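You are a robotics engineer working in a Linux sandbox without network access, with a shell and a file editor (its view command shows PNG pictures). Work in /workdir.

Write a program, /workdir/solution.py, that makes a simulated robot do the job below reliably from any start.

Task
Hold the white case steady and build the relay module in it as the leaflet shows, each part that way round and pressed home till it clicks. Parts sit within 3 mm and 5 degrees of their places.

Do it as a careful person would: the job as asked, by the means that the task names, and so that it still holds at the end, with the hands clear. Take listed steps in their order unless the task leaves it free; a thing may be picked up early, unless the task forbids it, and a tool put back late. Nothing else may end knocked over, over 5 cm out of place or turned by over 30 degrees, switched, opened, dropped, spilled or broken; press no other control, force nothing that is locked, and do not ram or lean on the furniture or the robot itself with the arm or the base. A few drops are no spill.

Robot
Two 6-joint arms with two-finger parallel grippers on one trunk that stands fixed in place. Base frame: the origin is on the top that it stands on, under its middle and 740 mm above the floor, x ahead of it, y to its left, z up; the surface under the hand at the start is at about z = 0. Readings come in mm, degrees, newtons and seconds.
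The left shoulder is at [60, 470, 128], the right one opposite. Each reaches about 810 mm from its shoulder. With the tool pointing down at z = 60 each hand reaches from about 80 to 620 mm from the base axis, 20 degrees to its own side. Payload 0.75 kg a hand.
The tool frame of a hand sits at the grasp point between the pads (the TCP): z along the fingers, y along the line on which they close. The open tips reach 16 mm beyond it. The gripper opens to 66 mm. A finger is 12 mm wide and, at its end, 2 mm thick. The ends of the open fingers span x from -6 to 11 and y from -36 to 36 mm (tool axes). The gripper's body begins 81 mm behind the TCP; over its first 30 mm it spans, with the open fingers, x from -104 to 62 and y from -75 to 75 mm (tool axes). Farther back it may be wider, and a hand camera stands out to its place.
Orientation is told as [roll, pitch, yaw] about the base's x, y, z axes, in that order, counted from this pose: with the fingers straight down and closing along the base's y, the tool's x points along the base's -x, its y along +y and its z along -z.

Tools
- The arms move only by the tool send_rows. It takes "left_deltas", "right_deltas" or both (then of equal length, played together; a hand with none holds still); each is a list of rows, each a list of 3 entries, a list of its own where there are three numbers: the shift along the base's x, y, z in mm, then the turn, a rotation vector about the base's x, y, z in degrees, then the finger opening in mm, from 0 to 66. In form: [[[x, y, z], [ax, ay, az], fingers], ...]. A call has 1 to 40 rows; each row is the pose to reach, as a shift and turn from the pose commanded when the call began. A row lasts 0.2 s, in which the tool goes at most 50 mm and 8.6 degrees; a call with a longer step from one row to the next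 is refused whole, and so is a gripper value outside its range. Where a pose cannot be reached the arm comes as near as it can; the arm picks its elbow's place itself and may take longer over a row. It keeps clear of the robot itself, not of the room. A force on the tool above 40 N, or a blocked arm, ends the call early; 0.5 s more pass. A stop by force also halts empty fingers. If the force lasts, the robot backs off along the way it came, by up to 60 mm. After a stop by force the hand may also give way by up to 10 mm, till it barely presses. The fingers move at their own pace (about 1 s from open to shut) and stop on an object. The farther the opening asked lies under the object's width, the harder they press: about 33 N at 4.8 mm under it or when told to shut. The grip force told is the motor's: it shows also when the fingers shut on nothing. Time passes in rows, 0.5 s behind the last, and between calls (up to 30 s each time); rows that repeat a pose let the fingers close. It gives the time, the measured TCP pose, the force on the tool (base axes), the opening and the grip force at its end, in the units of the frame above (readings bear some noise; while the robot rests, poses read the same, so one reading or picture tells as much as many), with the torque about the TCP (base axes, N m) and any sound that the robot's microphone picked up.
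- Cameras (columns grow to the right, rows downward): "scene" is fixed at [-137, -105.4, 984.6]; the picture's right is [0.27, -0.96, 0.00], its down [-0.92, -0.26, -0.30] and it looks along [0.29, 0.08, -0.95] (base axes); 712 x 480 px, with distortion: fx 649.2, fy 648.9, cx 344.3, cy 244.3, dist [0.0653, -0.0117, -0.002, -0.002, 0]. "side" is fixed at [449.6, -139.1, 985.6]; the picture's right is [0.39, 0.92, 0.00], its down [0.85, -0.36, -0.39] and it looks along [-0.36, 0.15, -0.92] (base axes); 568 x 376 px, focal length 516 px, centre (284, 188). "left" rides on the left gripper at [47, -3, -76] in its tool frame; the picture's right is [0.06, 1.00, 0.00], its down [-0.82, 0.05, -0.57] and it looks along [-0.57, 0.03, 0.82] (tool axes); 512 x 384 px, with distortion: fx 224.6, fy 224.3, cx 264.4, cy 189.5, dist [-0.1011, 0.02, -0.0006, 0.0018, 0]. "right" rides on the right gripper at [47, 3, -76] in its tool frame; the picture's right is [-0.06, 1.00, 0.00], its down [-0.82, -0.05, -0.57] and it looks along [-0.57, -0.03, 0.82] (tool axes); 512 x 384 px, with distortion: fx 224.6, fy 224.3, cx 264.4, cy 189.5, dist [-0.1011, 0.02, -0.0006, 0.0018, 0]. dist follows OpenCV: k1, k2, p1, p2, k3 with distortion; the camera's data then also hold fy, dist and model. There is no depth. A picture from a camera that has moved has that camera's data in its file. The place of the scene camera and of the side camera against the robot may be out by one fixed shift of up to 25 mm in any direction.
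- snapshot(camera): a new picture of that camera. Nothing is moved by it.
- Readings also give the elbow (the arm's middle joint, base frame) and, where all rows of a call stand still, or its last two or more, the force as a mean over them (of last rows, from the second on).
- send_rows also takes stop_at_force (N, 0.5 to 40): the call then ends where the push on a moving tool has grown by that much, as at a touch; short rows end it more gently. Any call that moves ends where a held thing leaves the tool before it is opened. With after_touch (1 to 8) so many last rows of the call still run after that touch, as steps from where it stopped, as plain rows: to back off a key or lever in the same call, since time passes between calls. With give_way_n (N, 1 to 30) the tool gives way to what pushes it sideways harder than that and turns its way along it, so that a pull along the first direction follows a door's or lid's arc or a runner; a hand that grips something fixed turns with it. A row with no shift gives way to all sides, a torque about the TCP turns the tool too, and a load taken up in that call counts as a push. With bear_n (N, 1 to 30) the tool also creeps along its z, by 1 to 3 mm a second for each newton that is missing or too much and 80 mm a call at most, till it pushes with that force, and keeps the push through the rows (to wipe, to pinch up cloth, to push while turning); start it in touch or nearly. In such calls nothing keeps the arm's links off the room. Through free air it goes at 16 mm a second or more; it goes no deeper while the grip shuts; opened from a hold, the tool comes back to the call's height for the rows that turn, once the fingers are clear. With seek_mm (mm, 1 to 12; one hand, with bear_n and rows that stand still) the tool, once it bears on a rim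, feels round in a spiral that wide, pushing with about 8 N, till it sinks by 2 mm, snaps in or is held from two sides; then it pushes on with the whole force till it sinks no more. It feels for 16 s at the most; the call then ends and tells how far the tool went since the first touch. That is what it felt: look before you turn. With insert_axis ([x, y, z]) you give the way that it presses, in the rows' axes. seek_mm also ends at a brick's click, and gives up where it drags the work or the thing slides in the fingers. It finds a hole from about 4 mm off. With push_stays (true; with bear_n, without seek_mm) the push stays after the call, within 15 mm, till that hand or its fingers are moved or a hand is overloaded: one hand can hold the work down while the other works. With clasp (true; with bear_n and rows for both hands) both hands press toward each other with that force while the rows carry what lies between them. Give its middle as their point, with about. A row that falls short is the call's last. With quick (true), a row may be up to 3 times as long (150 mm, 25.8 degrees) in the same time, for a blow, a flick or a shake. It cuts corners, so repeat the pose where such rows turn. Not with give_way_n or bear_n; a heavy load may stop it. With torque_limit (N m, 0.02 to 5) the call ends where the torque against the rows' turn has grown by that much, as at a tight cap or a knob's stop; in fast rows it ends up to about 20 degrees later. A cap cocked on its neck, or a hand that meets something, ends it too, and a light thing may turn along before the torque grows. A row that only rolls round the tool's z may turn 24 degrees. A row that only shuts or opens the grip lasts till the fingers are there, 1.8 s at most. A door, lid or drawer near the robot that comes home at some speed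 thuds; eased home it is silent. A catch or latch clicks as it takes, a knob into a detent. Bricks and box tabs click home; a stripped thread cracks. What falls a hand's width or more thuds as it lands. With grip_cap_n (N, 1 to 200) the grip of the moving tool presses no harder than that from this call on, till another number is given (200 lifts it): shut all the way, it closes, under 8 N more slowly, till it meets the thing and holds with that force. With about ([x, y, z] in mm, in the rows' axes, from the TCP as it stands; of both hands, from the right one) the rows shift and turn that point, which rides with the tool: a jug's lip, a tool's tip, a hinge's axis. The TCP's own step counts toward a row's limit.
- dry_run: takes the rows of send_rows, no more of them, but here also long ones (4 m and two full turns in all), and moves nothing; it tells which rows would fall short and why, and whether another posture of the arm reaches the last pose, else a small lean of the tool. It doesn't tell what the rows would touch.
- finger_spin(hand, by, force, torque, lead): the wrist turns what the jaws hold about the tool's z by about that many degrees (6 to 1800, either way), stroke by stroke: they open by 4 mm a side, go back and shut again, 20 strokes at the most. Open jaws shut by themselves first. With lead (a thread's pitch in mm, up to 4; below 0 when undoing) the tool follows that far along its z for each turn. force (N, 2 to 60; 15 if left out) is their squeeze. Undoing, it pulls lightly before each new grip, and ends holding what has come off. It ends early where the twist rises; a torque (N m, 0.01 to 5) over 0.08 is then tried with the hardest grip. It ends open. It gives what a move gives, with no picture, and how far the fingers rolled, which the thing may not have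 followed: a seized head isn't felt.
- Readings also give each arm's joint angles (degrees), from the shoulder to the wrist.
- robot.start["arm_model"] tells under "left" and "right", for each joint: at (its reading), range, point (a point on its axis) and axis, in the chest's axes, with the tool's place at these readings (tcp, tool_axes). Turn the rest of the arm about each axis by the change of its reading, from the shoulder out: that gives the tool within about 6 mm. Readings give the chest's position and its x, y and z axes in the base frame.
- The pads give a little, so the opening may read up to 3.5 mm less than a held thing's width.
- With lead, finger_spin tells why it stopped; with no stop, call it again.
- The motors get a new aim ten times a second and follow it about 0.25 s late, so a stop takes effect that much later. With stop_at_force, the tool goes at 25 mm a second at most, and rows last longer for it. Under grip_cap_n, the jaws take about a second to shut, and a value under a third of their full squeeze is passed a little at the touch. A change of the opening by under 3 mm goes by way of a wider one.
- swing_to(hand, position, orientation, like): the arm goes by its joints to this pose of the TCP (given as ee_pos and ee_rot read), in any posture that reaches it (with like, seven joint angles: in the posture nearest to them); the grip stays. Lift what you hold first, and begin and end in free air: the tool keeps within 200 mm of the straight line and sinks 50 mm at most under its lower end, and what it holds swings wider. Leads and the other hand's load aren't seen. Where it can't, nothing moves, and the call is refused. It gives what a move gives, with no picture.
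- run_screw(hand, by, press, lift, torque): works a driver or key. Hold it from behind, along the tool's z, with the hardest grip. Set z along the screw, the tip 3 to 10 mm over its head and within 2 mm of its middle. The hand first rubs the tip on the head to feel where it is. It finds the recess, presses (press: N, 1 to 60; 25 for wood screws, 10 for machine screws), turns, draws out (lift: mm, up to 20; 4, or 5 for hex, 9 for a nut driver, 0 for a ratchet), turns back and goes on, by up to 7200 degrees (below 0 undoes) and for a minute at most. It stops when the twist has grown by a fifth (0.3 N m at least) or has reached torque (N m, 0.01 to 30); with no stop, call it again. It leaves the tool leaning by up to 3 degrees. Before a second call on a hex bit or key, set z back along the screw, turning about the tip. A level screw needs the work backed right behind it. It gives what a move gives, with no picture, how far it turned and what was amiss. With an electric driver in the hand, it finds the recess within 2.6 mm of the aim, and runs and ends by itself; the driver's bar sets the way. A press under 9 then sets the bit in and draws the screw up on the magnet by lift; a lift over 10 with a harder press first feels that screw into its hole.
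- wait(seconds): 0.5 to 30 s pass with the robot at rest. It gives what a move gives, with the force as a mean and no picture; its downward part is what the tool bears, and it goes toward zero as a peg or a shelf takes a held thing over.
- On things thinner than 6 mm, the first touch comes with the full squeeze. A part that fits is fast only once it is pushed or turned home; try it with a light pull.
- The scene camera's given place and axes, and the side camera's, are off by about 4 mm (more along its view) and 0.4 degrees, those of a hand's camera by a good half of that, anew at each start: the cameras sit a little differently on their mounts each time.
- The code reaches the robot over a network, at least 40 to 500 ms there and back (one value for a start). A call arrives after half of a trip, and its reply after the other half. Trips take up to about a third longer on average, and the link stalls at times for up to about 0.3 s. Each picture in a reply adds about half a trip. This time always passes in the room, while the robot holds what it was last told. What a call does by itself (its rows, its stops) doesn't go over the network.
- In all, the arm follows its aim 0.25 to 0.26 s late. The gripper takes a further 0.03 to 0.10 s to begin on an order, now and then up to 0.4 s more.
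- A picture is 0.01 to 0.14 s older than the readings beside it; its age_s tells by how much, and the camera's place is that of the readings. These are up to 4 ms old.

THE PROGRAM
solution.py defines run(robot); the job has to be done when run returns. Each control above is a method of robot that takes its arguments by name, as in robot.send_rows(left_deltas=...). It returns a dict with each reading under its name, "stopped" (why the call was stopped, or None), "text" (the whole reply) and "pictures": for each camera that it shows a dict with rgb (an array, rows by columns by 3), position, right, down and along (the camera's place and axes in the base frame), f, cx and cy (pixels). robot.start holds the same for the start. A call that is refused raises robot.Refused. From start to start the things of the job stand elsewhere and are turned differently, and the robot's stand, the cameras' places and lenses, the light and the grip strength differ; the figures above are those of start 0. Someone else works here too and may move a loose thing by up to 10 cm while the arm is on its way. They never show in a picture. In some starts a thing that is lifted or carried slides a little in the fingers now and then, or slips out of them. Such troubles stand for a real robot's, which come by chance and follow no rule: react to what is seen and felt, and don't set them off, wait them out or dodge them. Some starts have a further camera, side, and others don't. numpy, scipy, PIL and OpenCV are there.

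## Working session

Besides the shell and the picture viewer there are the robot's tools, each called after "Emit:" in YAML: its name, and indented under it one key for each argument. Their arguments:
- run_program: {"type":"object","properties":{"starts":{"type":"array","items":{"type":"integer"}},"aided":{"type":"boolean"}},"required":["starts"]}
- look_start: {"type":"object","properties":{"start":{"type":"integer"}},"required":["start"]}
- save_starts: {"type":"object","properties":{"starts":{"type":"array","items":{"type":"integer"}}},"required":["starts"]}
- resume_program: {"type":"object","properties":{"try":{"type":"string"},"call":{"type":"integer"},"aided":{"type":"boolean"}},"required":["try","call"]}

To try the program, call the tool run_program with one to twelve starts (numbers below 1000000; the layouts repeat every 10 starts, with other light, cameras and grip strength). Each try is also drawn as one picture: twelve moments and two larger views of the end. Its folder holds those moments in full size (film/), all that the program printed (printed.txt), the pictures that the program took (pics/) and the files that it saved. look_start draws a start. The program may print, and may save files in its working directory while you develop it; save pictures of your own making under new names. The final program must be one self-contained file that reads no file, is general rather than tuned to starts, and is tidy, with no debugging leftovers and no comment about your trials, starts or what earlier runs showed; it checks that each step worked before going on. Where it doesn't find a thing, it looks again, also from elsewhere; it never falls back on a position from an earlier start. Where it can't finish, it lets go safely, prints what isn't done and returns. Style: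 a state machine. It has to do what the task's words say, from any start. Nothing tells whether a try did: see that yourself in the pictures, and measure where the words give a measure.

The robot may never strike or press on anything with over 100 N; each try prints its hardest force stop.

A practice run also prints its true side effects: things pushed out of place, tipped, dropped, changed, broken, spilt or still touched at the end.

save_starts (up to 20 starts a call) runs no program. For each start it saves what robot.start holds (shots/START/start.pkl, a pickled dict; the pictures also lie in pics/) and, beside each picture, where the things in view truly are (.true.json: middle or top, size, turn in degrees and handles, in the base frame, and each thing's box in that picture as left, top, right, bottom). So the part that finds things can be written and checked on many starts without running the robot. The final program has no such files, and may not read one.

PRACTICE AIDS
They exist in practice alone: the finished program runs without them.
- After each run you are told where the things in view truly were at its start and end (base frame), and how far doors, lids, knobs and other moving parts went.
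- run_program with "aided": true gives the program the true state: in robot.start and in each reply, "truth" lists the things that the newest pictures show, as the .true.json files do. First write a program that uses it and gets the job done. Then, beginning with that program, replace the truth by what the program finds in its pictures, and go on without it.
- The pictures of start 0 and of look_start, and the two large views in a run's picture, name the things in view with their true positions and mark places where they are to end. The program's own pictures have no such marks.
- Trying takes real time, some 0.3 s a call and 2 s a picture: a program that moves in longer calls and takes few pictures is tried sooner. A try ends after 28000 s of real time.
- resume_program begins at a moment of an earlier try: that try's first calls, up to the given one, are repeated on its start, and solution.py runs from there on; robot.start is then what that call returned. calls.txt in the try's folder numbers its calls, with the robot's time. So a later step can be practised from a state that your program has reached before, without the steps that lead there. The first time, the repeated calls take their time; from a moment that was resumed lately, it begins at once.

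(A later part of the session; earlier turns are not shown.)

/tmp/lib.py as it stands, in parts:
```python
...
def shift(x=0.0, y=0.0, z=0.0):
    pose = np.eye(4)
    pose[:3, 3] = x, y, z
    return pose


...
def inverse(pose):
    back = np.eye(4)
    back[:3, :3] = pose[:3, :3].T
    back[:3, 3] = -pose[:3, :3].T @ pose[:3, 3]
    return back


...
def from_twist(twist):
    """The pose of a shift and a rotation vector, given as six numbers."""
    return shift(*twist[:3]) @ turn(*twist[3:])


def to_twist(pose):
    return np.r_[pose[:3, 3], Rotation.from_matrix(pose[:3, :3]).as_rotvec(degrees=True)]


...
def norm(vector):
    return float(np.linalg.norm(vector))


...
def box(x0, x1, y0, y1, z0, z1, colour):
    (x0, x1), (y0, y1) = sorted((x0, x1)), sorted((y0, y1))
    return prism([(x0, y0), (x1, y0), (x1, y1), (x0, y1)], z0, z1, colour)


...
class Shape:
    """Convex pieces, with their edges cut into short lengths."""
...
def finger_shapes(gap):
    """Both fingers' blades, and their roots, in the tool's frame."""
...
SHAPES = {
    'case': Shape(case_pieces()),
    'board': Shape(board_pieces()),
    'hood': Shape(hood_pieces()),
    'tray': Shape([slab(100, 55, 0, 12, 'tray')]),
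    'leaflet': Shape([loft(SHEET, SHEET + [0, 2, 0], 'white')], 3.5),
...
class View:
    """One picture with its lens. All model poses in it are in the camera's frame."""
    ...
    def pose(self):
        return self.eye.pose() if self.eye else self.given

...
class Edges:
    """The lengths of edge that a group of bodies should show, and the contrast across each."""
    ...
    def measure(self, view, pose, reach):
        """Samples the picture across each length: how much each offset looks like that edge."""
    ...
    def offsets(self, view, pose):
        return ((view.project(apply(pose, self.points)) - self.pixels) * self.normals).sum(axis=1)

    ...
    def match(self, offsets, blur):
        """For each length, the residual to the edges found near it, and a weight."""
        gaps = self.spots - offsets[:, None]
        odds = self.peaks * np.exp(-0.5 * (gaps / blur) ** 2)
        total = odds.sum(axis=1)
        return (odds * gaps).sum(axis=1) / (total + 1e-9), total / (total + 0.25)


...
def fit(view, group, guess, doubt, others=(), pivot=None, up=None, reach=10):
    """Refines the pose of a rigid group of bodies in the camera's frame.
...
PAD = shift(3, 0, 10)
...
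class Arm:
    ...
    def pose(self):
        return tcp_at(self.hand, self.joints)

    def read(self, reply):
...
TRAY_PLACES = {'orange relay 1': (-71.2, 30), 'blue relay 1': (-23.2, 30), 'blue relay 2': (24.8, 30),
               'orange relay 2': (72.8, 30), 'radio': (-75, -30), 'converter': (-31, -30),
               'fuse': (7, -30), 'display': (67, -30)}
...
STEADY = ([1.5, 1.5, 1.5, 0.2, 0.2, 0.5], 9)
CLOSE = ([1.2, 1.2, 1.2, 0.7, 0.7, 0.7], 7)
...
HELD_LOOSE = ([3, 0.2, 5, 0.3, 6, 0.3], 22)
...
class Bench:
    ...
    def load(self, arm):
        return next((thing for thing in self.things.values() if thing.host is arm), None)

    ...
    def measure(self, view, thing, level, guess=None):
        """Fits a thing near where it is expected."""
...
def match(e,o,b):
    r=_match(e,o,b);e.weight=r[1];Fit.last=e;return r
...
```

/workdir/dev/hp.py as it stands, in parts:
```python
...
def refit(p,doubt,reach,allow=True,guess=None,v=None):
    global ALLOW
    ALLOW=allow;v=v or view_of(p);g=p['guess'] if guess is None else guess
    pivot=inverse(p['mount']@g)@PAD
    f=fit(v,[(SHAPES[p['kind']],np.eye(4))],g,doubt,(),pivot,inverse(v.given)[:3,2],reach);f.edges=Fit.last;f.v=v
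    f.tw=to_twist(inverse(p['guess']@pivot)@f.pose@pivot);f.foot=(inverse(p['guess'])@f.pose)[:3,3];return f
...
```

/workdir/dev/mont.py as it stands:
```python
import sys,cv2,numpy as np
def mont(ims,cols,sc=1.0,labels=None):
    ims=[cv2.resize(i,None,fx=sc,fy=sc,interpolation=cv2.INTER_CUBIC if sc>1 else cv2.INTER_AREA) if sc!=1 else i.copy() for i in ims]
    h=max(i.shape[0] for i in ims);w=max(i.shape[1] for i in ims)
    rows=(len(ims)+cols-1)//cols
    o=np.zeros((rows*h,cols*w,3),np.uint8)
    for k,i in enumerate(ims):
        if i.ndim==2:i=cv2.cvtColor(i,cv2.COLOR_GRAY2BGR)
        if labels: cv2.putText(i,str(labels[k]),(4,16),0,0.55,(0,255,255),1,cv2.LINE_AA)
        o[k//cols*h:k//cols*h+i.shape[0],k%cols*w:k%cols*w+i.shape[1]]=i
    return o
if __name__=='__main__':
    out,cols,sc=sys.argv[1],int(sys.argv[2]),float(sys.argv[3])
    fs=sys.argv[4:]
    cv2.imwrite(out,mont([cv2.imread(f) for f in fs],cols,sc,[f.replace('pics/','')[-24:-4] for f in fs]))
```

```bash
cd /workdir/dev; cat > tr_make.py <<'E'
import glob,re,pickle,sys
out=[]
order=['orange relay 1','blue relay 1','blue relay 2','orange relay 2','converter','fuse','radio','display']
for d in sorted(glob.glob('/workdir/runs/046*')):
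    s,l=pickle.load(open(d+'/log.pkl','rb'));N=pickle.load(open(d+'/notes.pkl','rb'))
    last={}
    for x in N:
        if x['name']=='tray' and x['mount'] is not None:last[x['call']]=x
    for c,x in last.items():
        gone=[n for n in order if any(y['name']==n and y['held'] and y['call']<c for y in N)]
        hand=l[c][1]['camera'];rep=next(r for a,b,r in l[c::-1] if hand+'_opening' in r) if c>1 else s
        if x['support']>.55:out.append(dict(run=d[-11:],call=c+1,pic=l[c][2]['pictures'][hand],guess=x['guess'],pose=x['pose'],mount=x['mount'],gap=rep[hand+'_opening'],support=x['support'],gone=gone))
pickle.dump(out,open('/tmp/tr.pkl','wb'));print(len(out))
E
timeout 400 python tr_make.py; cat > q.py <<'E'
import pickle,cv2
exec(open('/tmp/lib.py').read())
D=pickle.load(open('/tmp/tr.pkl','rb'))
def view_of(p):
    v=View({**p['pic'],'rgb':cv2.imdecode(p['pic']['rgb'],1)})
    v.fingers=[(s,inverse(p['mount'])) for s in finger_shapes(p['gap'])];return v
R={}
for p in D:
    if len(p['gone'])>1:continue
    v=view_of(p);up=inverse(v.given)[:3,2]
    parts=[(SHAPES[n.split()[0]],shift(x,y,5)) for n,(x,y) in TRAY_PLACES.items() if n not in p['gone']]
    f=fit(v,parts,p['pose'],[2,2,3,1.5,1.5,1],[(SHAPES['tray'],p['pose'])],shift(0,0,25),up,7)
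    if f.support<.6:continue
    e=Edges(v,[(SHAPES['tray'],np.eye(4))],f.pose,[(s,f.pose@q) for s,q in parts],up);e.measure(v,f.pose,7)
    res,w=e.match(e.offsets(v,f.pose),2.5)
    line=[]
    for name,sel,ax in (('y+',e.points[:,1]>54.9,(0,1,0)),('y-',e.points[:,1]<-54.9,(0,-1,0)),('x+',e.points[:,0]>99.9,(1,0,0)),('x-',e.points[:,0]<-99.9,(-1,0,0))):
        for zn,zs in(('top',e.points[:,2]>11.9),('bot',e.points[:,2]<.1)):
            m=sel&zs&(w>.5)
            if m.sum()>5:
                s=e.offsets(v,f.pose@shift(*ax))[m];sz=e.offsets(v,f.pose@shift(z=1))[m]
                R.setdefault(name+zn,[]).append((np.median(res[m]/s),np.median(sz/s)));line.append(f'{name}{zn} {R[name+zn][-1][0]:.1f}/{R[name+zn][-1][1]:.1f}')
    print(p['run'],p['call'],len(p['gone']),f'{f.support:.2f}',to_twist(inverse(p['pose'])@f.pose),' '.join(line))
for k,v in R.items():print(k,len(v),np.median(v,axis=0),np.std(v,axis=0))
E
timeout 500 python q.py
```

```text
154
046_start70 105 0 0.86 [-0.2 -0.1 -0.1 -0.3  0.2  0.1] y-top -1.0/0.7 x-top -1.3/1.2
046_start70 107 0 0.86 [-0.1 -0.  -0.2 -0.2  0.2  0.1] x-top -1.1/1.4
046_start70 135 1 0.87 [-0.  -0.2  0.3 -0.3  0.2  0.1] y+top 3.0/0.2 y-top -1.2/0.7 x-top -1.7/1.5
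046_start70 137 1 0.83 [-0.3 -0.1  0.  -0.2  0.6  0.1] y+top 2.8/0.3 y-top -1.5/0.9 x-top -3.1/1.7
046_start71 107 0 0.85 [-0.1 -0.2 -0.1 -0.1  0.2 -0. ] y-top -0.9/0.7 x-top -1.2/1.1
046_start71 109 0 0.86 [-0.2 -0.  -0.2 -0.2  0.3  0.1] x-top -1.0/1.2
046_start71 203 1 0.85 [-1.1 -2.  -2.8 -2.5  1.4 -0. ] y+top 2.4/0.2 y-top -0.8/0.5 x-top -0.9/0.8
046_start71 205 1 0.87 [-1.  -2.2 -2.5 -2.6  1.7  0.2] y+top 2.5/0.2 y-top -1.0/0.6 x-top -0.6/0.9
046_start72 70 0 0.86 [-0.2 -0.1 -0.2 -0.3  0.6  0. ] y+top 2.9/0.2 y-top -0.8/0.6 x-top -1.2/0.8
046_start72 72 0 0.87 [-0.1 -0.1 -0.  -0.4  0.2  0.1] y-top -1.0/0.7
046_start72 94 1 0.87 [-0.4 -0.8 -0.4 -1.1  0.5  0.4] y+top 2.8/0.2 y-top -1.0/0.5 x-top -1.4/0.9
046_start72 96 1 0.90 [-0.1 -0.3  0.3 -0.6  0.5  0.1] y+top 2.7/0.3 y-top -1.1/0.7 x-top -1.7/1.2
046_start73 96 0 0.88 [-0.3 -0.1 -0.4 -0.1  0.6  0. ] y+top 2.3/0.2 y-top -0.7/0.6 x-top -1.0/0.8
046_start73 98 0 0.78 [-0.1 -0.1 -0.1 -0.4  0.1  0.1] x-top -0.6/0.9
046_start73 122 1 0.88 [-0.6 -0.8 -0.8 -1.2  0.6  0.5] y+top 2.7/0.2 y-top -0.8/0.5 x-top -1.4/0.9
046_start73 124 1 0.84 [-0.6 -0.6 -0.5 -1.3  0.8  0.6] y+top 2.6/0.3 y-top -1.1/0.7 x-top -2.0/1.2
046_start74 81 0 0.87 [-0.4 -0.1 -0.5 -0.4  0.6  0.1] y-top -0.9/0.6 x-top -1.0/0.7
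046_start74 83 0 0.85 [-0.2 -0.  -0.2 -0.2  0.3  0.2] y-top -1.0/0.8 x-top -1.3/0.9
046_start74 113 1 0.89 [-0.6 -1.1 -1.  -1.4  0.6  0.4] y+top 2.7/0.2 y-top -0.9/0.5 x-top -1.2/1.0
046_start74 115 1 0.89 [-0.3 -0.4  0.  -0.7  0.6  0.2] y+top 2.7/0.2 y-top -1.1/0.7 x-top -2.0/1.2
046_start75 69 0 0.88 [-0.9 -0.4 -1.7 -0.9  1.   0.3] y+top 2.9/0.2 y-top -0.9/0.6 x-top -0.9/0.7
046_start75 71 0 0.91 [-0.4 -0.1 -0.7 -0.6  0.7  0.2] y-top -1.2/0.8 x-top -1.3/0.8
046_start75 102 1 0.85 [-1.  -1.3 -1.7 -1.7  0.7  0.6] y+top 2.5/0.2 y-top -0.8/0.6 x-top -1.2/0.9
046_start75 104 1 0.85 [-0.6 -0.8 -0.5 -1.2  0.8  0.6] y+top 2.6/0.2 y-top -1.0/0.7 x-top -1.4/1.2
046_start76 75 0 0.85 [-0.1 -0.2 -0.1 -0.4  0.3  0.1] y+top 2.7/0.2 y-top -0.8/0.6 x-top -1.0/0.9
046_start76 77 0 0.86 [-0.2 -0.1 -0.3 -0.2  0.3  0.1] y-top -1.1/0.8 x-top -1.0/1.0
046_start76 99 1 0.87 [ 0.2 -0.4  0.6 -0.4  0.2  0.2] y+top 2.9/0.2 y-top -1.2/0.6 x-top -1.6/1.3
046_start76 101 1 0.84 [-0.1 -0.3  0.3 -0.4  0.4  0.1] y+top 2.8/0.2 y-top -1.3/0.8 x-top -2.3/1.5
046_start77 113 0 0.87 [-0.2 -0.  -0.1 -0.2  0.5  0.1] y+top 2.5/0.2 y-top -0.9/0.6 x-top -1.1/0.8
046_start77 115 0 0.87 [-0.2 -0.1 -0.2 -0.4  0.2  0.2] x-top -0.7/0.9
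046_start77 139 1 0.88 [-0.5 -1.  -0.7 -1.4  0.5  0.5] y+top 3.1/0.2 y-top -1.2/0.5 x-top -1.2/1.0
046_start77 141 1 0.88 [-0.5 -0.5 -0.1 -1.   0.7  0.3] y+top 3.0/0.3 y-top -1.2/0.7 x-top -1.9/1.2
046_start78 73 0 0.88 [-0.3 -0.  -0.2 -0.1  0.5  0.1] y+top 2.8/0.2 y-top -0.8/0.6 x-top -1.1/0.9
046_start78 75 0 0.86 [-0.2 -0.  -0.3 -0.3  0.4  0.1] y-top -1.2/0.8 x-top -1.1/1.0
046_start78 102 1 0.88 [-0.1 -0.3  0.2 -0.5  0.3  0.1] y+top 3.0/0.2 y-top -1.0/0.6 x-top -1.5/1.3
046_start78 104 1 0.86 [-0.3 -0.2  0.1 -0.6  0.7  0.2] y+top 2.9/0.3 y-top -1.3/0.8 x-top -2.7/1.5
046_start79 72 0 0.83 [-0.  -0.1  0.  -0.3  0.1  0.2] y-top -1.2/0.7 x-top -1.2/1.3
046_start79 74 0 0.84 [-0.2  0.  -0.2 -0.1  0.3  0.1] x-top -1.4/1.5
046_start79 108 1 0.83 [-0.1 -0.2  0.3 -0.3  0.4  0.1] y+top 2.8/0.2 y-top -0.9/0.7 x-top -2.2/1.5
046_start79 110 1 0.79 [-0.1 -0.2  0.2 -0.3  0.4  0.2] y+top 2.7/0.3 y-top -1.3/0.9 x-top -2.9/1.8
y-top 35 [-1.   0.7] [0.2 0.1]
x-top 39 [-1.2  1. ] [0.6 0.3]
y+top 26 [2.7 0.2] [0.2 0. ]
```

```bash
cd /workdir/dev; cat > q.py <<'E'
import pickle,cv2
exec(open('/tmp/lib.py').read())
D=pickle.load(open('/tmp/tr.pkl','rb'))
def view_of(p):
    v=View({**p['pic'],'rgb':cv2.imdecode(p['pic']['rgb'],1)})
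    v.fingers=[(s,inverse(p['mount'])) for s in finger_shapes(p['gap'])];return v
dims=np.array([100.5,100.5,55.4,58,10.])
for it in range(2):
    T=Shape([box(-dims[0],dims[1],-dims[2],dims[3],0,dims[4],'tray')]);A=[];B=[];sup={};dev={}
    for p in D:
        v=view_of(p);up=inverse(v.given)[:3,2]
        parts=[(SHAPES[n.split()[0]],shift(x,y,5)) for n,(x,y) in TRAY_PLACES.items() if n not in p['gone']]
        g=fit(v,[(T,np.eye(4))]+parts,p['pose'],[3,3,4,2,2,1.5],[],None,up,12)
        g=fit(v,[(T,np.eye(4))]+parts,g.pose,CLOSE[0],[],None,up,7)
        sup.setdefault(len(p['gone']),[]).append((p['support'],g.support))
        for n,(x,y) in TRAY_PLACES.items():
            if n in p['gone']:continue
            s=SHAPES[n.split()[0]];f=fit(v,[(s,np.eye(4))],g.pose@shift(x,y,5),STEADY[0],[(T,g.pose)]+[(a,g.pose@b) for a,b in parts if b[0,3]!=x],None,up,7)
            if f.support>.75 and f.count>30 and norm(f.pose[:3,3])<150:dev.setdefault(n,[]).append(to_twist(inverse(g.pose@shift(x,y,5))@f.pose)[:3])
        if len(p['gone'])>4:continue
        f=fit(v,parts,g.pose,[2,2,3,1.5,1.5,1],[(T,g.pose)],shift(0,0,25),up,5)
        if f.support<.7:continue
        e=Edges(v,[(T,np.eye(4))],f.pose,[(s,f.pose@q) for s,q in parts],up);e.measure(v,f.pose,5)
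        res,w=e.match(e.offsets(v,f.pose),1.5)
        for k,(sel,ax) in enumerate(((e.points[:,0]<-dims[0]+.1,(-1,0,0)),(e.points[:,0]>dims[1]-.1,(1,0,0)),(e.points[:,1]<-dims[2]+.1,(0,-1,0)),(e.points[:,1]>dims[3]-.1,(0,1,0)))):
            for top,zs in((1,e.points[:,2]>dims[4]-.1),(0,e.points[:,2]<.1)):
                m=sel&zs&(w>.5)
                if m.sum()>5:
                    row=np.zeros(5);row[k]=np.median(e.offsets(v,f.pose@shift(*ax))[m]*np.sign(e.offsets(v,f.pose@shift(*ax))[m]))
                    sg=np.sign(e.offsets(v,f.pose@shift(*ax))[m]);row[4]=top*np.median(e.offsets(v,f.pose@shift(z=1))[m]*sg)
                    A.append(row);B.append(np.median(res[m]*sg))
    A=np.array(A);B=np.array(B);x=np.linalg.lstsq(A,B,rcond=None)[0];dims=dims+x
    print((A!=0).sum(axis=0),dims.round(2),np.std(A@x-B))
    print({k:np.mean(v,axis=0).round(2).tolist() for k,v in sorted(sup.items())})
    for k,v in dev.items():print(k,len(v),np.mean(v,axis=0).round(2).tolist(),np.std(v,axis=0).round(2).tolist())
E
timeout 570 python q.py
```

```text
[ 85  44  86 100 301] [ 99.9 100.7  54.4  58.1  10.8] 0.4550900112561578
{0: [0.77, 0.88], 1: [0.72, 0.89], 2: [0.76, 0.9], 3: [0.81, 0.91], 4: [0.84, 0.85], 5: [0.83, 0.84], 6: [0.9, 0.91], 7: [0.79, 0.77]}
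blue relay 1 13 [-0.22, -0.07, -0.47] [0.14, 0.06, 0.17]
orange relay 1 10 [-0.59, -0.09, -0.68] [0.36, 0.05, 0.23]
radio 17 [-0.35, -0.19, 0.44] [0.57, 0.09, 0.87]
blue relay 2 14 [-0.26, -0.09, -0.81] [0.18, 0.08, 0.38]
fuse 19 [-0.37, -0.7, -0.95] [0.41, 0.57, 0.84]
display 22 [-0.06, 0.06, 0.9] [0.26, 0.21, 0.73]
orange relay 2 14 [-0.09, 0.07, -0.76] [0.25, 0.08, 0.38]
converter 4 [-0.16, -0.21, -0.18] [0.1, 0.07, 0.1]
[ 85  44  86 100 301] [ 99.7 100.7  54.2  58.1  11.1] 0.4003075882868327
{0: [0.77, 0.88], 1: [0.72, 0.89], 2: [0.76, 0.9], 3: [0.81, 0.92], 4: [0.84, 0.87], 5: [0.83, 0.86], 6: [0.9, 0.93], 7: [0.79, 0.83]}
blue relay 1 13 [-0.18, -0.01, -0.3] [0.15, 0.04, 0.15]
orange relay 1 10 [-0.5, -0.0, -0.45] [0.34, 0.06, 0.23]
radio 17 [-0.33, -0.09, -0.0] [0.34, 0.12, 0.53]
blue relay 2 14 [-0.22, -0.06, -0.61] [0.18, 0.08, 0.3]
fuse 19 [-0.35, -0.51, -1.21] [0.4, 0.56, 0.57]
display 22 [-0.04, 0.07, 0.66] [0.16, 0.16, 0.49]
orange relay 2 14 [-0.01, 0.06, -0.42] [0.19, 0.06, 0.4]
converter 6 [-0.2, -0.25, -0.44] [0.12, 0.16, 0.31]
```

```bash
cd /workdir/dev; cat > q.py <<'E'
exec(open('hp.py').read())
import collections
rng=np.random.default_rng(0);R=collections.defaultdict(list);Z=collections.defaultdict(list)
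for d in D:
    if d['run'][:3]=='040' or not d['fresh']:continue
    p=d['pics'][0];v=view_of(p)
    ref=refit(p,[1.5,.3,2.5,.3,1,.3],7,v=v);Z[d['kind']].append(np.r_[ref.tw[[0,2,4]],ref.support,p['support']])
    if len(R[d['kind'],True])>=16:continue
    piv=inverse(p['mount']@ref.pose)@PAD
    g=ref.pose@piv@from_twist(rng.normal(size=6)*[1.2,0,3,0,4,0])@inverse(piv)
    for allow in(False,True):
        f=refit(p,HELD_LOOSE[0],HELD_LOOSE[1],allow,g,v);e=to_twist(inverse(ref.pose)@f.pose)
        R[d['kind'],allow].append(np.r_[e[[0,1,2]],norm(e[3:]),f.support])
for k,v in Z.items():print(k,len(v),np.mean(v,axis=0).round(2).tolist(),np.std(v,axis=0).round(2).tolist())
for k,v in R.items():v=np.array(v);print(k,len(v),'rms',np.sqrt((v**2).mean(axis=0)).round(2).tolist(),'max',np.abs(v).max(axis=0))
E
timeout 570 python q.py
```

```text
board 19 [-0.03, 0.26, -0.08, 0.77, 0.78] [0.3, 0.44, 0.13, 0.03, 0.03]
orange 39 [-0.86, 1.56, -0.6, 0.88, 0.86] [0.62, 1.39, 0.44, 0.04, 0.08]
blue 38 [-0.75, 1.13, -0.57, 0.88, 0.87] [0.58, 1.27, 0.36, 0.06, 0.07]
converter 18 [-0.62, 1.46, -0.03, 0.72, 0.68] [0.24, 1.49, 0.61, 0.05, 0.05]
fuse 18 [-0.78, 1.56, -0.03, 0.85, 0.82] [0.56, 0.83, 0.38, 0.04, 0.03]
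radio 18 [-0.22, 0.32, 1.04, 0.84, 0.8] [0.34, 0.87, 0.67, 0.03, 0.06]
hood 18 [0.02, 0.32, -0.13, 0.87, 0.87] [0.41, 0.68, 0.14, 0.18, 0.18]
display 16 [-0.33, 0.81, -0.29, 0.81, 0.85] [0.34, 0.5, 0.88, 0.04, 0.05]
plug 59 [-0.91, 1.15, 0.52, 0.75, 0.73] [0.52, 0.82, 0.8, 0.07, 0.09]
('board', True) 16 rms [0.01, 0.01, 0.01, 0.05, 0.77] max [0.  0.  0.  0.1 0.8]
('board', False) 16 rms [0.02, 0.01, 0.02, 0.06, 0.78] max [0.  0.  0.  0.1 0.8]
('orange', True) 16 rms [0.27, 0.05, 0.33, 0.95, 0.88] max [0.7 0.1 0.9 2.4 1. ]
('orange', False) 16 rms [0.92, 0.08, 2.09, 2.36, 0.86] max [3.1 0.2 6.9 7.  0.9]
('blue', True) 16 rms [0.09, 0.02, 0.22, 0.77, 0.89] max [0.2 0.  0.6 1.6 1. ]
('blue', False) 16 rms [0.39, 0.06, 0.98, 1.24, 0.89] max [1.1 0.1 2.5 2.3 1. ]
('converter', True) 16 rms [0.17, 0.06, 0.52, 0.67, 0.73] max [0.4 0.1 1.2 1.7 0.8]
('converter', False) 16 rms [2.18, 0.07, 4.0, 2.05, 0.7] max [7.1 0.1 8.5 6.6 0.8]
('fuse', True) 16 rms [0.86, 0.05, 1.26, 2.15, 0.85] max [2.3 0.1 2.6 4.2 0.9]
('fuse', False) 16 rms [1.11, 0.04, 3.96, 5.15, 0.87] max [ 2.3  0.1  6.6 13.4  0.9]
('radio', True) 16 rms [0.18, 0.02, 0.44, 0.66, 0.85] max [0.5 0.  1.  1.1 0.9]
('radio', False) 16 rms [0.4, 0.07, 1.5, 1.05, 0.87] max [0.7 0.1 2.2 1.5 0.9]
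('hood', True) 16 rms [2.37, 0.07, 4.03, 0.44, 0.9] max [ 9.5  0.2 16.1  1.7  1. ]
('hood', False) 16 rms [2.33, 0.06, 4.02, 0.45, 0.89] max [ 9.3  0.2 16.1  1.8  1. ]
('display', True) 16 rms [0.47, 0.03, 0.34, 0.89, 0.81] max [0.8 0.  0.7 1.5 0.9]
('display', False) 16 rms [0.25, 0.04, 0.14, 0.58, 0.87] max [0.6 0.1 0.3 1.3 0.9]
('plug', True) 16 rms [0.04, 0.53, 0.93, 6.63, 0.75] max [ 0.1  1.6  3.2 20.6  0.9]
('plug', False) 16 rms [0.02, 1.25, 1.72, 5.9, 0.74] max [ 0.   4.4  6.5 20.3  0.9]
```

```bash
cd /workdir; cat src/i_plan.py; sed -n 95,237p src/e_kin.py
```

```text
# ----------------------------------------------------------------------------
# Planning: the grasps and holds that leave both arms most room.
# ----------------------------------------------------------------------------

STANDOFF = 50.0
PLUG_PUSHES = (6, 9, 12, 15, 18, 21)
ROOMY, ENOUGH = 16.0, 5.0
STEADINESS = (20, 42, 60), (0.2, 0.4, 1.0)  # by the elbow's angle: a stretched arm moves in jerks
CASE_SHIFTS = [(0, 0)] + [(r * np.cos(a), r * np.sin(a)) for r in (18, 33, 50, 68, 86)
                          for a in np.radians([0, -30, 30, -60, 60, -90, 90, 180])]
FEET = np.array([[0.0, 0, 0], [60, 470, 0], [60, -470, 0]])
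CASE_TURNS = (0, -10, 10, -19, 19)
PINCH_LEANS = (-24, -36, 24, 32, 0)
SPARE_SPOTS = [(x, y) for x in (90, 140, 40, 190, 290) for y in (-130, -180, -230, -280, 130, 180, 230)]


def viewpoint(grasp):
    """Where the hand first looks at what it is going to grasp."""
    return above(grasp @ shift(z=-45), 18)


def way_in(grasp):
    return [grasp, above(grasp, STANDOFF), viewpoint(grasp)]


@dataclass
class Option:
    """One way for a hand to take a part or to hold the case."""
    score: float
    hand: str
    grip: Grip
    grasp: np.ndarray
    thing: Thing
    balls: np.ndarray    # the room that the arm takes meanwhile


@dataclass
class Plan:
    score: float = 0.0
    take: Option = None
    hold: Option = None


def best_first(options):
    return sorted(options, key=lambda option: -option.score)


def paired(takes, holds):
    """The take and the hold that leave most room, also between the two arms."""
    best, takes = Plan(), best_first(takes)[:24]
    for hold in best_first(holds):
        for take in itertools.takewhile(lambda take: take.score * hold.score / ROOMY > best.score, takes):
            gap = min(1.5 * (ball_gaps(take.balls, hold.balls).min() + 2 - ARM_GAP), ROOMY)
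            best = best_first([best, Plan(take.score * hold.score * gap / ROOMY ** 2, take, hold)])[0]
    return best


@contextmanager
def supposing(thing, place, host=None):
    """Lets a thing lie elsewhere, in thought."""
    real = thing.host, thing.place
    thing.host, thing.place = host, place
    try:
        yield
    finally:
        thing.host, thing.place = real


class Planner(Bench):
    def __init__(self, robot):
        super().__init__(robot)
        self.spurned, self.latest = [], None

    def times_spurned(self, grasp):
        return sum(np.allclose(grasp, other) for other in self.spurned)

    def weigh(self, hand, grip, thing, choices, shared=None, force=None):
        """Scores choices of (grasp, cost, poses that it needs) by their least gap; fingers need less than the rest.

        The first so many poses are shared with the other arm; a force is made in the first one.
        """
        solved = [(grasp, cost, poses, postures) for grasp, cost, poses in choices
                  if len(postures := postures_for(hand, poses)) == len(poses)]
        if not solved:
            return []
        grasps, costs, poses, postures = map(np.array, zip(*solved))
        room, finger = Room(hand, HAND_BALLS, self.boxes([thing])), np.r_[TIP_BALLS, ROOT_BALLS]
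        fingers = np.r_[both_fingers(finger, grip.width), both_fingers(finger, grip.opening)]
        balls, weights = placed(poses, fingers), np.where(fingers[:, 2] > -20, 8, 3)
        gaps = np.minimum(box_gaps(balls, room.boxes), ball_gaps(balls, room.balls) - 3) * weights
        to_limits = np.minimum(postures - JOINT_LOW, JOINT_HIGH - postures).min(axis=2)
        slack = np.minimum(np.abs(postures[..., 4]) - 8, to_limits - 3)
        clear = room.clearance(postures.reshape(-1, 6)).reshape(slack.shape)
        as_read = arm_balls(hand, postures.reshape(-1, 6) - self.arms[hand].offsets, HAND_BALLS)
        to_post = ball_gaps(as_read, POST_BALLS).min(axis=1).reshape(slack.shape) - 1
        scores = np.min([gaps.min(axis=2), 2.5 * slack, clear, 2 * to_post], axis=(0, 2)).clip(0, ROOMY)
        scores *= (1 - costs) * np.interp(postures[:, 0, 2], *STEADINESS)
        options = []
        for score, grasp, joints in zip(scores, grasps, postures):
            if score > 0:
                aims = [] if force is None else [joints[0] + bend(hand, joints[0], force)]
                taken = arm_balls(hand, [*joints[:shared], *aims], hand_balls(grip.opening)).reshape(-1, 4)
                taken = taken[np.linalg.norm(taken[:, :2] - self.case.pose()[:2, 3], axis=1) < 280]
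                score *= 0.4 ** self.times_spurned(grasp)
                options.append(Option(score, hand, grip, grasp, thing, taken))
        return best_first(options)

    def leeway(self, option):
        """How freely the robot, which keeps its hands off its own feet, lets a hand take a thing where it lies."""
        arm, pose, opening = self.arms[option.hand], option.thing.pose() @ option.grasp, option.grip.opening
        balls = placed(pose, hand_balls(opening))
        gap = min(box_gaps(balls, BASE_PLATES).min(), ball_gaps(balls, POST_BALLS[:2]).min() - 4)
        inward = unit(min(FEET - pose[:3, 3] * [1, 1, 0], key=norm)) + DOWN / 2
        for margin, share in ((8, 1.0), (3, 0.5), (0, 0.2)):
            if gap > margin + 26 or (gap > margin and arm.may_reach(shift(*margin * inward) @ pose, opening)):
                return share
        return 0.0

    def allowed(self, options):
        """The options that the robot allows, scored by their leeway, until enough of them have full leeway."""
        found, free = [], 0
        for option in best_first(options):
            share = self.leeway(option) if free < 12 else 0.0
            option.score, free = share * option.score, free + (share == 1)
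            found += [option] * (share > 0)
        return best_first(found)

    def push(self, step):
        """The force that a step needs sideways."""
        return PLUG_PUSHES[3] * self.case.pose()[:3, :3] @ step.axis if step.is_sideways else None

    def takes(self, step, part=None):
        """Ways to bring a part home."""
        grip, case = GRIPS[step.kind], self.case.pose()
        before = case @ step.short_of_home(step.depth + 8)
        in_hand = part is not None and isinstance(part.host, Arm)
        choices = [(grasp, cost, [case @ step.home @ grasp, before @ grasp, above(before @ grasp, 35)]
                    + (way_in(part.pose() @ grasp) if part and not in_hand else []))
                   for grasp, cost in ([(inverse(part.place), 0)] if in_hand else grip.grasps())]
        options = self.weigh(step.hand, grip, part, choices, force=self.push(step))
        carried = [Thing(step.name, step.kind, above(before, height)).balls() for height in (0, 35)]
        for option in options:
            option.balls = np.concatenate([option.balls, *carried])
        return self.allowed(options) if part and not in_hand and part.root() is not self.case else options

    def picks(self, part):
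        """Ways for either hand to take a part, only to lay it elsewhere."""
        grip = GRIPS[part.kind]
        choices = [(grasp, cost, way_in(part.pose() @ grasp)) for grasp, cost in grip.grasps()]
        return self.allowed([option for hand in HANDS for option in self.weigh(hand, grip, part, choices)])[:6]

    def ear_holds(self, hand, *places, force=None):
        grip = GRIPS[hand + ' ear']
        choices = [(grasp, cost / 3, [pose for place in places for pose in way_in(place @ grasp)])
                   for grasp, cost in grip.grasps()]
        return self.weigh(hand, grip, self.case, choices, 1, force)

    def holds(self, step):
        return self.ear_holds(OTHER[step.hand], self.case.pose(), force=-self.push(step) if step.is_sideways else None)

    def best_plan(self, step, parts):
        """The best plan for a step; the present hold is kept where it will do."""
        takes = [take for part in parts for take in self.takes(step, part)]
        if self.hold and self.hold.hand != step.hand and not step.is_sideways:
            plan = paired(takes, [self.hold])
            if plan.score > 0.6 * self.hold.score:
                return plan
        return paired(takes, self.holds(step)) if takes else Plan()

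    def is_clear(self, thing, margin):
        """Whether a thing, with what sits in it, keeps a margin from all else."""
        own = [other for other in self.known() if other.root() is thing]
        balls = np.concatenate([placed(other.pose() @ inverse(other.place), other.balls()) for other in own])
        fixed = np.r_[POST_BALLS, BASE_BALLS]
        return min(box_gaps(balls, BASE_PLATES + self.boxes(own)).min(), ball_gaps(balls, fixed).min()) > margin

    def room_for(self, steps, floor=0.0):
        """The least score that the case's place allows the steps; it stops counting at a floor."""
        least = ROOMY
        for step in steps:
            takes = self.takes(step) if least > floor else []
            least = min(least, paired(takes, self.holds(step)).score if takes and takes[0].score > floor else 0)
        return least

    def roomier_place(self, steps):
        """A place for the case near its first one where the steps have more room, and a hold to slide it there."""
        here, best, most = self.case.pose(), None, max(1.5 * self.room_for(steps), ENOUGH / 2)
        places = [stepped(self.berth, np.array([x, y, 0, 0, 0, yaw])) for x, y in CASE_SHIFTS for yaw in CASE_TURNS]
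        for place in sorted(places, key=lambda place: norm(step_between(here, place) * [1, 1, 1, 1, 1, 1.8])):
            if best and most > ENOUGH * (1.2 if self.is_astray(place) else 2):
                continue
            with supposing(self.case, place):
                score = self.room_for(steps, most) if self.is_clear(self.case, 10) else 0
            if score > most and (hold := self.sliding_hold(place)):
                best, most = (place, hold), 1.2 * score
        return best

    def sliding_hold(self, place):
        holds = [hold for hand in HANDS for hold in self.ear_holds(hand, self.case.pose(), place)]
        return best_first(holds)[0] if holds else None

    def is_astray(self, place):
        """Whether a place is too far from the case's first one to leave the case there."""
        step = step_between(self.berth, place)
        return norm(step[:2]) > 37 or abs(step[5]) > 23

    def way_back(self):
        """A free place for the case, nearer to its first one, and a hold to slide it there."""
        for share in (0.15, 0.3, 0.0, 0.45):
            place = stepped(self.berth, share * step_between(self.berth, self.case.pose()))
            with supposing(self.case, place):
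                is_free = self.is_clear(self.case, 5)
            if is_free and (hold := self.sliding_hold(place)):
                return place, hold
        return None

    def way_clear(self, plug):
        """A place to draw a plug to that is hemmed in, and a hold to pinch it by.

        The pinch takes what lies farthest from the robot's nearest foot, or else the plug's two ends.
        """
        here = plug.pose()
        outward = unit(min(here[:3, 3] - FEET, key=norm)) @ here[:3, :3]
        facing = np.degrees(np.arctan2(outward[1], outward[0]))
        grips = [Grip(24, 46, out * outward[:2], 1.5, (facing, facing + 180), PINCH_LEANS, 12) for out in (3, 6, 9, 12)]
        grips.append(Grip(26, 38, (0, 0), 1.5, (0, 180), PINCH_LEANS, 12))
        for length, angle in itertools.product((65, 45, 25), (0, -40, 40, -80, 80)):
            place, holds = here @ shift(*apply(turn(z=angle), length * outward)), []
            with supposing(plug, place):
                is_free = self.is_clear(plug, length / 3)
            for hand, grip in itertools.product(HANDS, grips * bool(is_free)):
                choices = [(grasp, cost + 0.05 * norm(grip.middle), way_in(here @ grasp) + way_in(place @ grasp))
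                           for grasp, cost in grip.grasps()]
                holds += self.weigh(hand, grip, plug, choices)
            if holds := self.allowed(holds):
                return place, holds[0]
        return None

    def free_places(self, part):
        """Where a part may be laid, as host and place, spot by spot: a plug on the fitted hood, or on the table."""
        hood, here, yaws = self.things['hood'], part.pose(), range(0, 360, 30)
        if part.kind == 'plug' and hood.host is self.case and not any(plug.host is hood for plug in self.plugs):
            yield [(hood, upright(-22, 0, hood.shape.high[2], yaw)) for yaw in yaws]
        for spot in sorted(SPARE_SPOTS, key=lambda spot: norm(here[:2, 3] - spot)):
            places = []
            for place in [upright(*spot, 0, yaw_of(here) + yaw) for yaw in yaws]:
                with supposing(part, place):
                    places += [(None, place)] * bool(self.is_clear(part, 30))
            yield places

    def laying(self, pick, host, place):
        """The score for laying a part down with the grasp that took it."""
        part = pick.thing
        with supposing(part, place, host):
            options = self.weigh(pick.hand, pick.grip, part, [(pick.grasp, 0, way_in(part.pose() @ pick.grasp))])
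        return options[0].score if options else 0.0

    def spare_place(self, part):
        """A place where the hand can lay what it holds."""
        pick = Option(ROOMY, part.host.hand, GRIPS[part.kind], inverse(part.place), part, NO_BALLS)
        for places in self.free_places(part):
            best = max(places, key=lambda place: self.laying(pick, *place), default=None)
            if best and self.laying(pick, *best) > ENOUGH:
                return best
        raise Trouble(f'there is no room to lay the {part.name} down')

    def handier_place(self, step, parts, score):
        """A way to take one of the parts, the most awkward first, and a place from which it is easier to bring home."""
        holds, most, best = self.holds(step), 1.5 * score, None
        for picks in sorted(filter(None, map(self.picks, parts)), key=lambda picks: picks[0].score):
            part = picks[0].thing
            for places in self.free_places(part):
                for host, place in places:
                    with supposing(part, place, host):
                        onward = paired(self.takes(step, part), holds).score
                    for pick in picks if onward > most else []:
                        score = onward * pick.score * self.laying(pick, host, place) / ROOMY ** 2
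                        if score > most:
                            most, best = score, (pick, host, place)
                if best and most > 0.3 * picks[0].score * self.room_for([step]) / ROOMY:
                    break
            if best:
                return best
        return None
def twins(*balls):
    """Balls with their mirror images across y."""
    return np.r_[np.array(balls, float), np.array(balls) * [1, -1, 1, 1]]


UPPER_BALLS = np.r_[beads([0, 0, 100, 28], [0, 0, 260, 28], 5), twins([0, 28, 300, 26], [60, 22, 300, 28])]
FORE_BALLS = np.r_[beads([45, 0, 0, 28], [150, 0, 0, 26], 4), [[186, 0, 0, 33], [258, 0, -14, 32]],
                   twins([229, 23, -3, 31], [262, 9, 10, 22], [298, 11, 3, 24])]
WRIST_BALLS = twins([9, 10, -3, 23], [37, 10, 11, 26], [58, 11, 16, 23], [42, 7, -19, 20])
HAND_BALLS = np.r_[beads([10, -64, -94, 15], [10, 64, -94, 15], 7), beads([-11, -65, -94, 15], [-11, 65, -94, 15], 7),
                   [[0, 0, -130, 32], [-42, 0, -122, 18], [50, 0, -81, 14], [32, 0, -98, 12]],
                   twins([-78, 7, -121, 14], [-98, 12, -112, 15])]
TIP_BALLS = np.array([[x, y, z, r] for z, y, r, xs in ((14.5, 1.5, 1.5, (-0.3, 6.9)), (10.5, 1.5, 1.5, (-1.5, 7.6)),
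                                                       (6, 2, 2, (-2.3, 7.8)), (1, 3, 3, (-2.8, 7.7)),
                                                       (-6, 4.5, 4.5, (-3.5, 7.5)), (-16, 8, 7.5, (-4, 7)))
                      for x in xs])
ROOT_BALLS = np.array([[-6, 14, -33, 12], [9, 14, -33, 12], [-8, 22, -55, 17], [10, 22, -55, 18]], float)


def both_fingers(balls, opening):
    return twins(*balls + [0, opening / 2, 0, 0])


def hand_balls(opening):
    return np.r_[HAND_BALLS, both_fingers(np.r_[TIP_BALLS, ROOT_BALLS], opening)]


def placed(frames, balls):
    """Balls carried into the base frame by one frame or many."""
    centres = balls[:, :3] @ np.swapaxes(frames[..., :3, :3], -1, -2) + frames[..., None, :3, 3]
    return np.concatenate([centres, np.broadcast_to(balls[:, 3:], centres.shape[:-1] + (1,))], axis=-1)


def arm_balls(hand, joints, tool_balls):
    groups = UPPER_BALLS, FORE_BALLS, WRIST_BALLS, tool_balls
    return np.concatenate([placed(frame, balls) for frame, balls in zip(links(hand, joints), groups)], axis=-2)


POST_BALLS = np.r_[[[0, 0, 14, 50], [0, 0, 36, 49], [0, 0, 74, 40]], beads([-10, 0, 115, 23], [-198, 0, 640, 23], 24)]
BASE_BALLS = np.array([[60 + x, y, z, r] for y in (-470, 470)
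                       for x, z, r in ((0, 15, 66), (0, 60, 66), (0, 130, 60), (-140, 30, 70))])
SHOULDER_BALLS = twins([60, 470, 128, 135])
NO_BALLS = np.zeros((0, 4))
BASE_PLATES = [(shift(60, y) @ turn(z=yaw), np.array([-102.0, -42, 0]), np.array([102.0, 42, 78]))
               for y in (-470, 470) for yaw in (0, 45, 90, 135)]
WALL_Y = 597.0
MARGIN, ARM_GAP = 25.0, 8.0
WAYS_OUT = [unit(np.array([0.0, 0, 1]))] + [unit(np.array([np.cos(angle), np.sin(angle), rise]))
                                            for rise in (2.5, 0.9, 0.15) for angle in np.radians(np.arange(0, 360, 45))]


def ball_gaps(balls, others):
    nearest = (cdist(balls[..., :3].reshape(-1, 3), others[:, :3]) - others[:, 3]).min(axis=1, initial=np.inf)
    return nearest.reshape(balls.shape[:-1]) - balls[..., 3]


def box_gaps(balls, boxes):
    centres, gaps = balls[..., :3].reshape(-1, 3).T.copy(), np.inf
    for pose, low, high in boxes:
        local = pose[:3, :3].T @ (centres - apply(pose, (low + high) / 2)[:, None])
        beyond = np.abs(local) - (high - low)[:, None] / 2
        gaps = np.minimum(gaps, np.sqrt((np.maximum(beyond, 0) ** 2).sum(axis=0)) + np.minimum(beyond.max(axis=0), 0))
    return (gaps - balls[..., 3].ravel()).reshape(balls.shape[:-1])


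class Room:
    """What one arm, with what it holds, has to keep clear of."""

    def __init__(self, hand, tool_balls, boxes, balls=NO_BALLS, load_balls=NO_BALLS):
        self.hand, self.tool_balls, self.loaded = hand, np.r_[tool_balls, load_balls], len(load_balls)
        self.boxes, self.balls = BASE_PLATES + boxes, np.r_[POST_BALLS, BASE_BALLS, balls]

    def clearance(self, postures):
        """The least gap in mm for each posture."""
        whole = arm_balls(self.hand, np.atleast_2d(postures), self.tool_balls)
        upper_arm, balls = np.split(whole, [len(UPPER_BALLS)], axis=1)
        gripper = whole[:, -len(self.tool_balls):]
        gaps = np.minimum(np.minimum(ball_gaps(balls, self.balls), box_gaps(balls, self.boxes)),
                          balls[..., 2] - balls[..., 3])
        if self.loaded:
            load = np.s_[:, -self.loaded:]
            gaps[load] = np.minimum(gaps[load], ball_gaps(balls[load], SHOULDER_BALLS))
        own = np.linalg.norm(gripper[:, :, None, :3] - upper_arm[:, None, :, :3], axis=-1)
        own = own - gripper[:, :, None, 3] - upper_arm[:, None, :, 3]
        return np.min([gaps.min(axis=1), (WALL_Y - whole[..., 1] - whole[..., 3]).min(axis=1), own.min(axis=(1, 2))],
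                      axis=0)

    def way_out(self, start, margin=MARGIN):
        """Postures that lead from a tight spot to where there is more room, upward where that will do."""
        path, lengths = [start], np.arange(6, 73, 6)
        for _ in range(3):
            here, pose, best = self.clearance(path[-1])[0], tcp_at(self.hand, path[-1]), (1.0, [])
            for way in WAYS_OUT if here < margin - 2 else ():
                leg = postures_for(self.hand, [shift(*way * length) @ pose for length in lengths], path[-1])
                gaps = self.clearance([path[-1], *leg])
                dips = np.maximum.accumulate(np.maximum(min(here, 12) - gaps, 0))
                effort = np.r_[0, lengths][:len(gaps)] * (0.16 - 0.14 * way[2])
                gains = np.minimum(gaps, margin) - here - 8 * dips - effort
                best = max(best, (gains.max(), leg[:gains.argmax()]), key=lambda pair: pair[0])
            path += best[1]
        return path

    def route(self, start, goal):
        """Postures from start to goal: out of any tight spot, through free air, and in again."""
        out, back = self.way_out(start), self.way_out(goal)
        for first, last, margin in ((out, back, MARGIN), ([start], [goal], MARGIN), (out, back, MARGIN / 2)):
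            corners = self.crossing(first[-1], last[-1], margin)
            if corners is not None:
                return spaced([*first, *corners, *last[::-1]])
        return None

    def crossing(self, start, goal, margin):
        """Corners of a way from start to goal that keeps the margin, or as much of it as the two ends allow."""
        ends = np.minimum(self.clearance([start, goal]) - 2, margin)
        random = np.random.default_rng(1)

        def raised(joints, height):
            pose = shift(*random.normal(size=2) * height / 4, height) @ tcp_at(self.hand, joints)
            found = reachable(self.hand, pose, joints)
            return joints if found is None or abs(found[5] - joints[5]) > 90 else found

        def is_free(path):
            spots = tcp_at(self.hand, path)[:, :3, 3]
            away = np.linalg.norm(spots[:, None] - spots[[0, -1]], axis=2)
            needed = np.minimum((ends + 0.15 * away).min(axis=1), margin)
            return all((self.clearance(path[k::5]) >= needed[k::5]).all() for k in range(min(5, len(path))))

        for attempt in range(160):
            heights = random.uniform(0.3, 1, size=2) * min(40 + 15 * attempt, 260)
            corners = [raised(start, heights[0]), raised(goal, heights[1])] if attempt else []
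            if attempt > 12 and attempt % 2:
                middle = np.mean(corners, axis=0) + random.normal(size=6) * [15, 10, 10, 8, 15, 50]
                corners.insert(1, np.clip(middle, JOINT_LOW, JOINT_HIGH))
            if is_free(spaced([start, *corners, goal])):
                return corners
        return None


def spaced(corners):
    """Postures at most 1.5 degrees apart along straight lines between the corners."""
    rates = np.array([1, 1, 1, 0.6, 0.6, 0.4]) / 1.5
    return np.concatenate([corners[:1]] + [np.linspace(a, b, int(np.abs((b - a) * rates).max()) + 2)[1:]
                                           for a, b in zip(corners, corners[1:])])
```

```bash
cd /workdir; grep -v "^   \|offset" runs/046_start71/trace.txt | cut -c1-230 | head -32; grep -h "out of reach\|stopped" runs/04[036]*/trace.txt | grep -v "first touch" | grep "!" | cut -c1-200 | sed 's/row [0-9]*//g' | awk '{$2="";print}' | sed 's/short by.*//' | sort | uniq -c | sort -rn | head -20; grep -c "held up" runs/04[036]*/trace.txt | grep -v ":0"
```

```text
CK 6 (6) FIND board 6s
 chart [-0.2  0.1 -0.   1.3  0.2 -1.1 -0.9 -0.1  0.3  3.7  0.2  4.6] [12.  -2.9 -4.5] [('tray', 212, -218, -114), ('case', 113, 19, -93), ('board', 12, 252, -63), ('hood', 245, 173, -59), ('leaflet', 458, -52, -88), ('plug 1', -10
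CK 18 (18) CHOOSE board 144s
  plan 5 take 11 board y90p-6 hold 13 y180p-54 x (89.3, 0)
CK 18 (18) HOLD board 144s
CK 33 (33) PICK board 159s
CK 47 (47) ALIGN board 186s
CK 62 (62) PRESS board 213s
  ! 64 ['heard: snap']
CK 64 (64) RELEASE board 218s
CK 68 (68) CHOOSE board 225s
  plan 13 take 14 orange relay 1 y180p-24 hold 15 y180p28 x (-89.3, 0)
CK 68 (68) HOLD orange relay 1 225s
  ! 85 ['stopped in row 1 (left hand): the force on the tool passed its limit at 42 N (the readings are from after the stop); the commanded pose is now the measured one']
HOLD: the left arm was held up: stopped in row 1 (left hand): the force on the tool passed its limit at 42 N (the readings are from after the stop); the commanded pose is now the measured one
CK 85 (85) RECOVER orange relay 1 247s
CK 91 (91) CHOOSE orange relay 1 252s
  plan 6 take 12 orange relay 1 y180p-30 hold 8 y0p-54 x (-89.3, 0)
CK 91 (91) HOLD orange relay 1 252s
CK 105 (105) PICK orange relay 1 271s
CK 114 (114) ALIGN orange relay 1 292s
CK 132 (132) PRESS orange relay 1 327s
  ! 134 ["right hand out of reach, approached as far as the arm can: row 4 (row 4: the arm would meet the robot's body; short by 5.0 mm and 1.0 degrees)"]
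PRESS: the right arm was held up: out of reach
CK 134 (134) RECOVER orange relay 1 333s
CK 148 (148) CHOOSE orange relay 1 361s
CK 148 (148) SET_DOWN orange relay 1 361s
CK 156 (156) CHOOSE orange relay 1 371s
  plan 5 take 14 orange relay 1 y180p-24 hold 6 y180p28 x (-89.3, 0)
CK 156 (156) HOLD orange relay 1 371s
CK 165 (165) PICK orange relay 1 381s
CK 177 (177) ALIGN orange relay 1 403s
     20 !  ["right hand out of reach, approached as far as the arm can: (: the arm would meet the robot's body; 
      1 !  ['stopped in (right hand): the held thing left the tool; the commanded pose is now the measured one']
      1 !  ['stopped in (left hand): the force on the tool passed its limit at 42 N (the readings are from after the stop); the commanded pose is now the measured one']
      1 !  ['stopped in (left hand): the force on the tool passed its limit at 40 N (the readings are from after the stop); the commanded pose is now the measured one']
      1 !  ['right hand out of reach, approached as far as the arm can: (: the arm would meet the other arm; 
      1 !  ['left hand out of reach, approached as far as the arm can: (: the arm would meet the other arm; 
      1 !  ["left hand out of reach, approached as far as the arm can: (: the arm would meet the robot's body; 
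runs/040_start56/trace.txt:1
runs/043_start61/trace.txt:15
runs/043_start66/trace.txt:1
runs/043_start67/trace.txt:3
runs/046_start71/trace.txt:4
runs/046_start76/trace.txt:1
runs/046_start77/trace.txt:1
```

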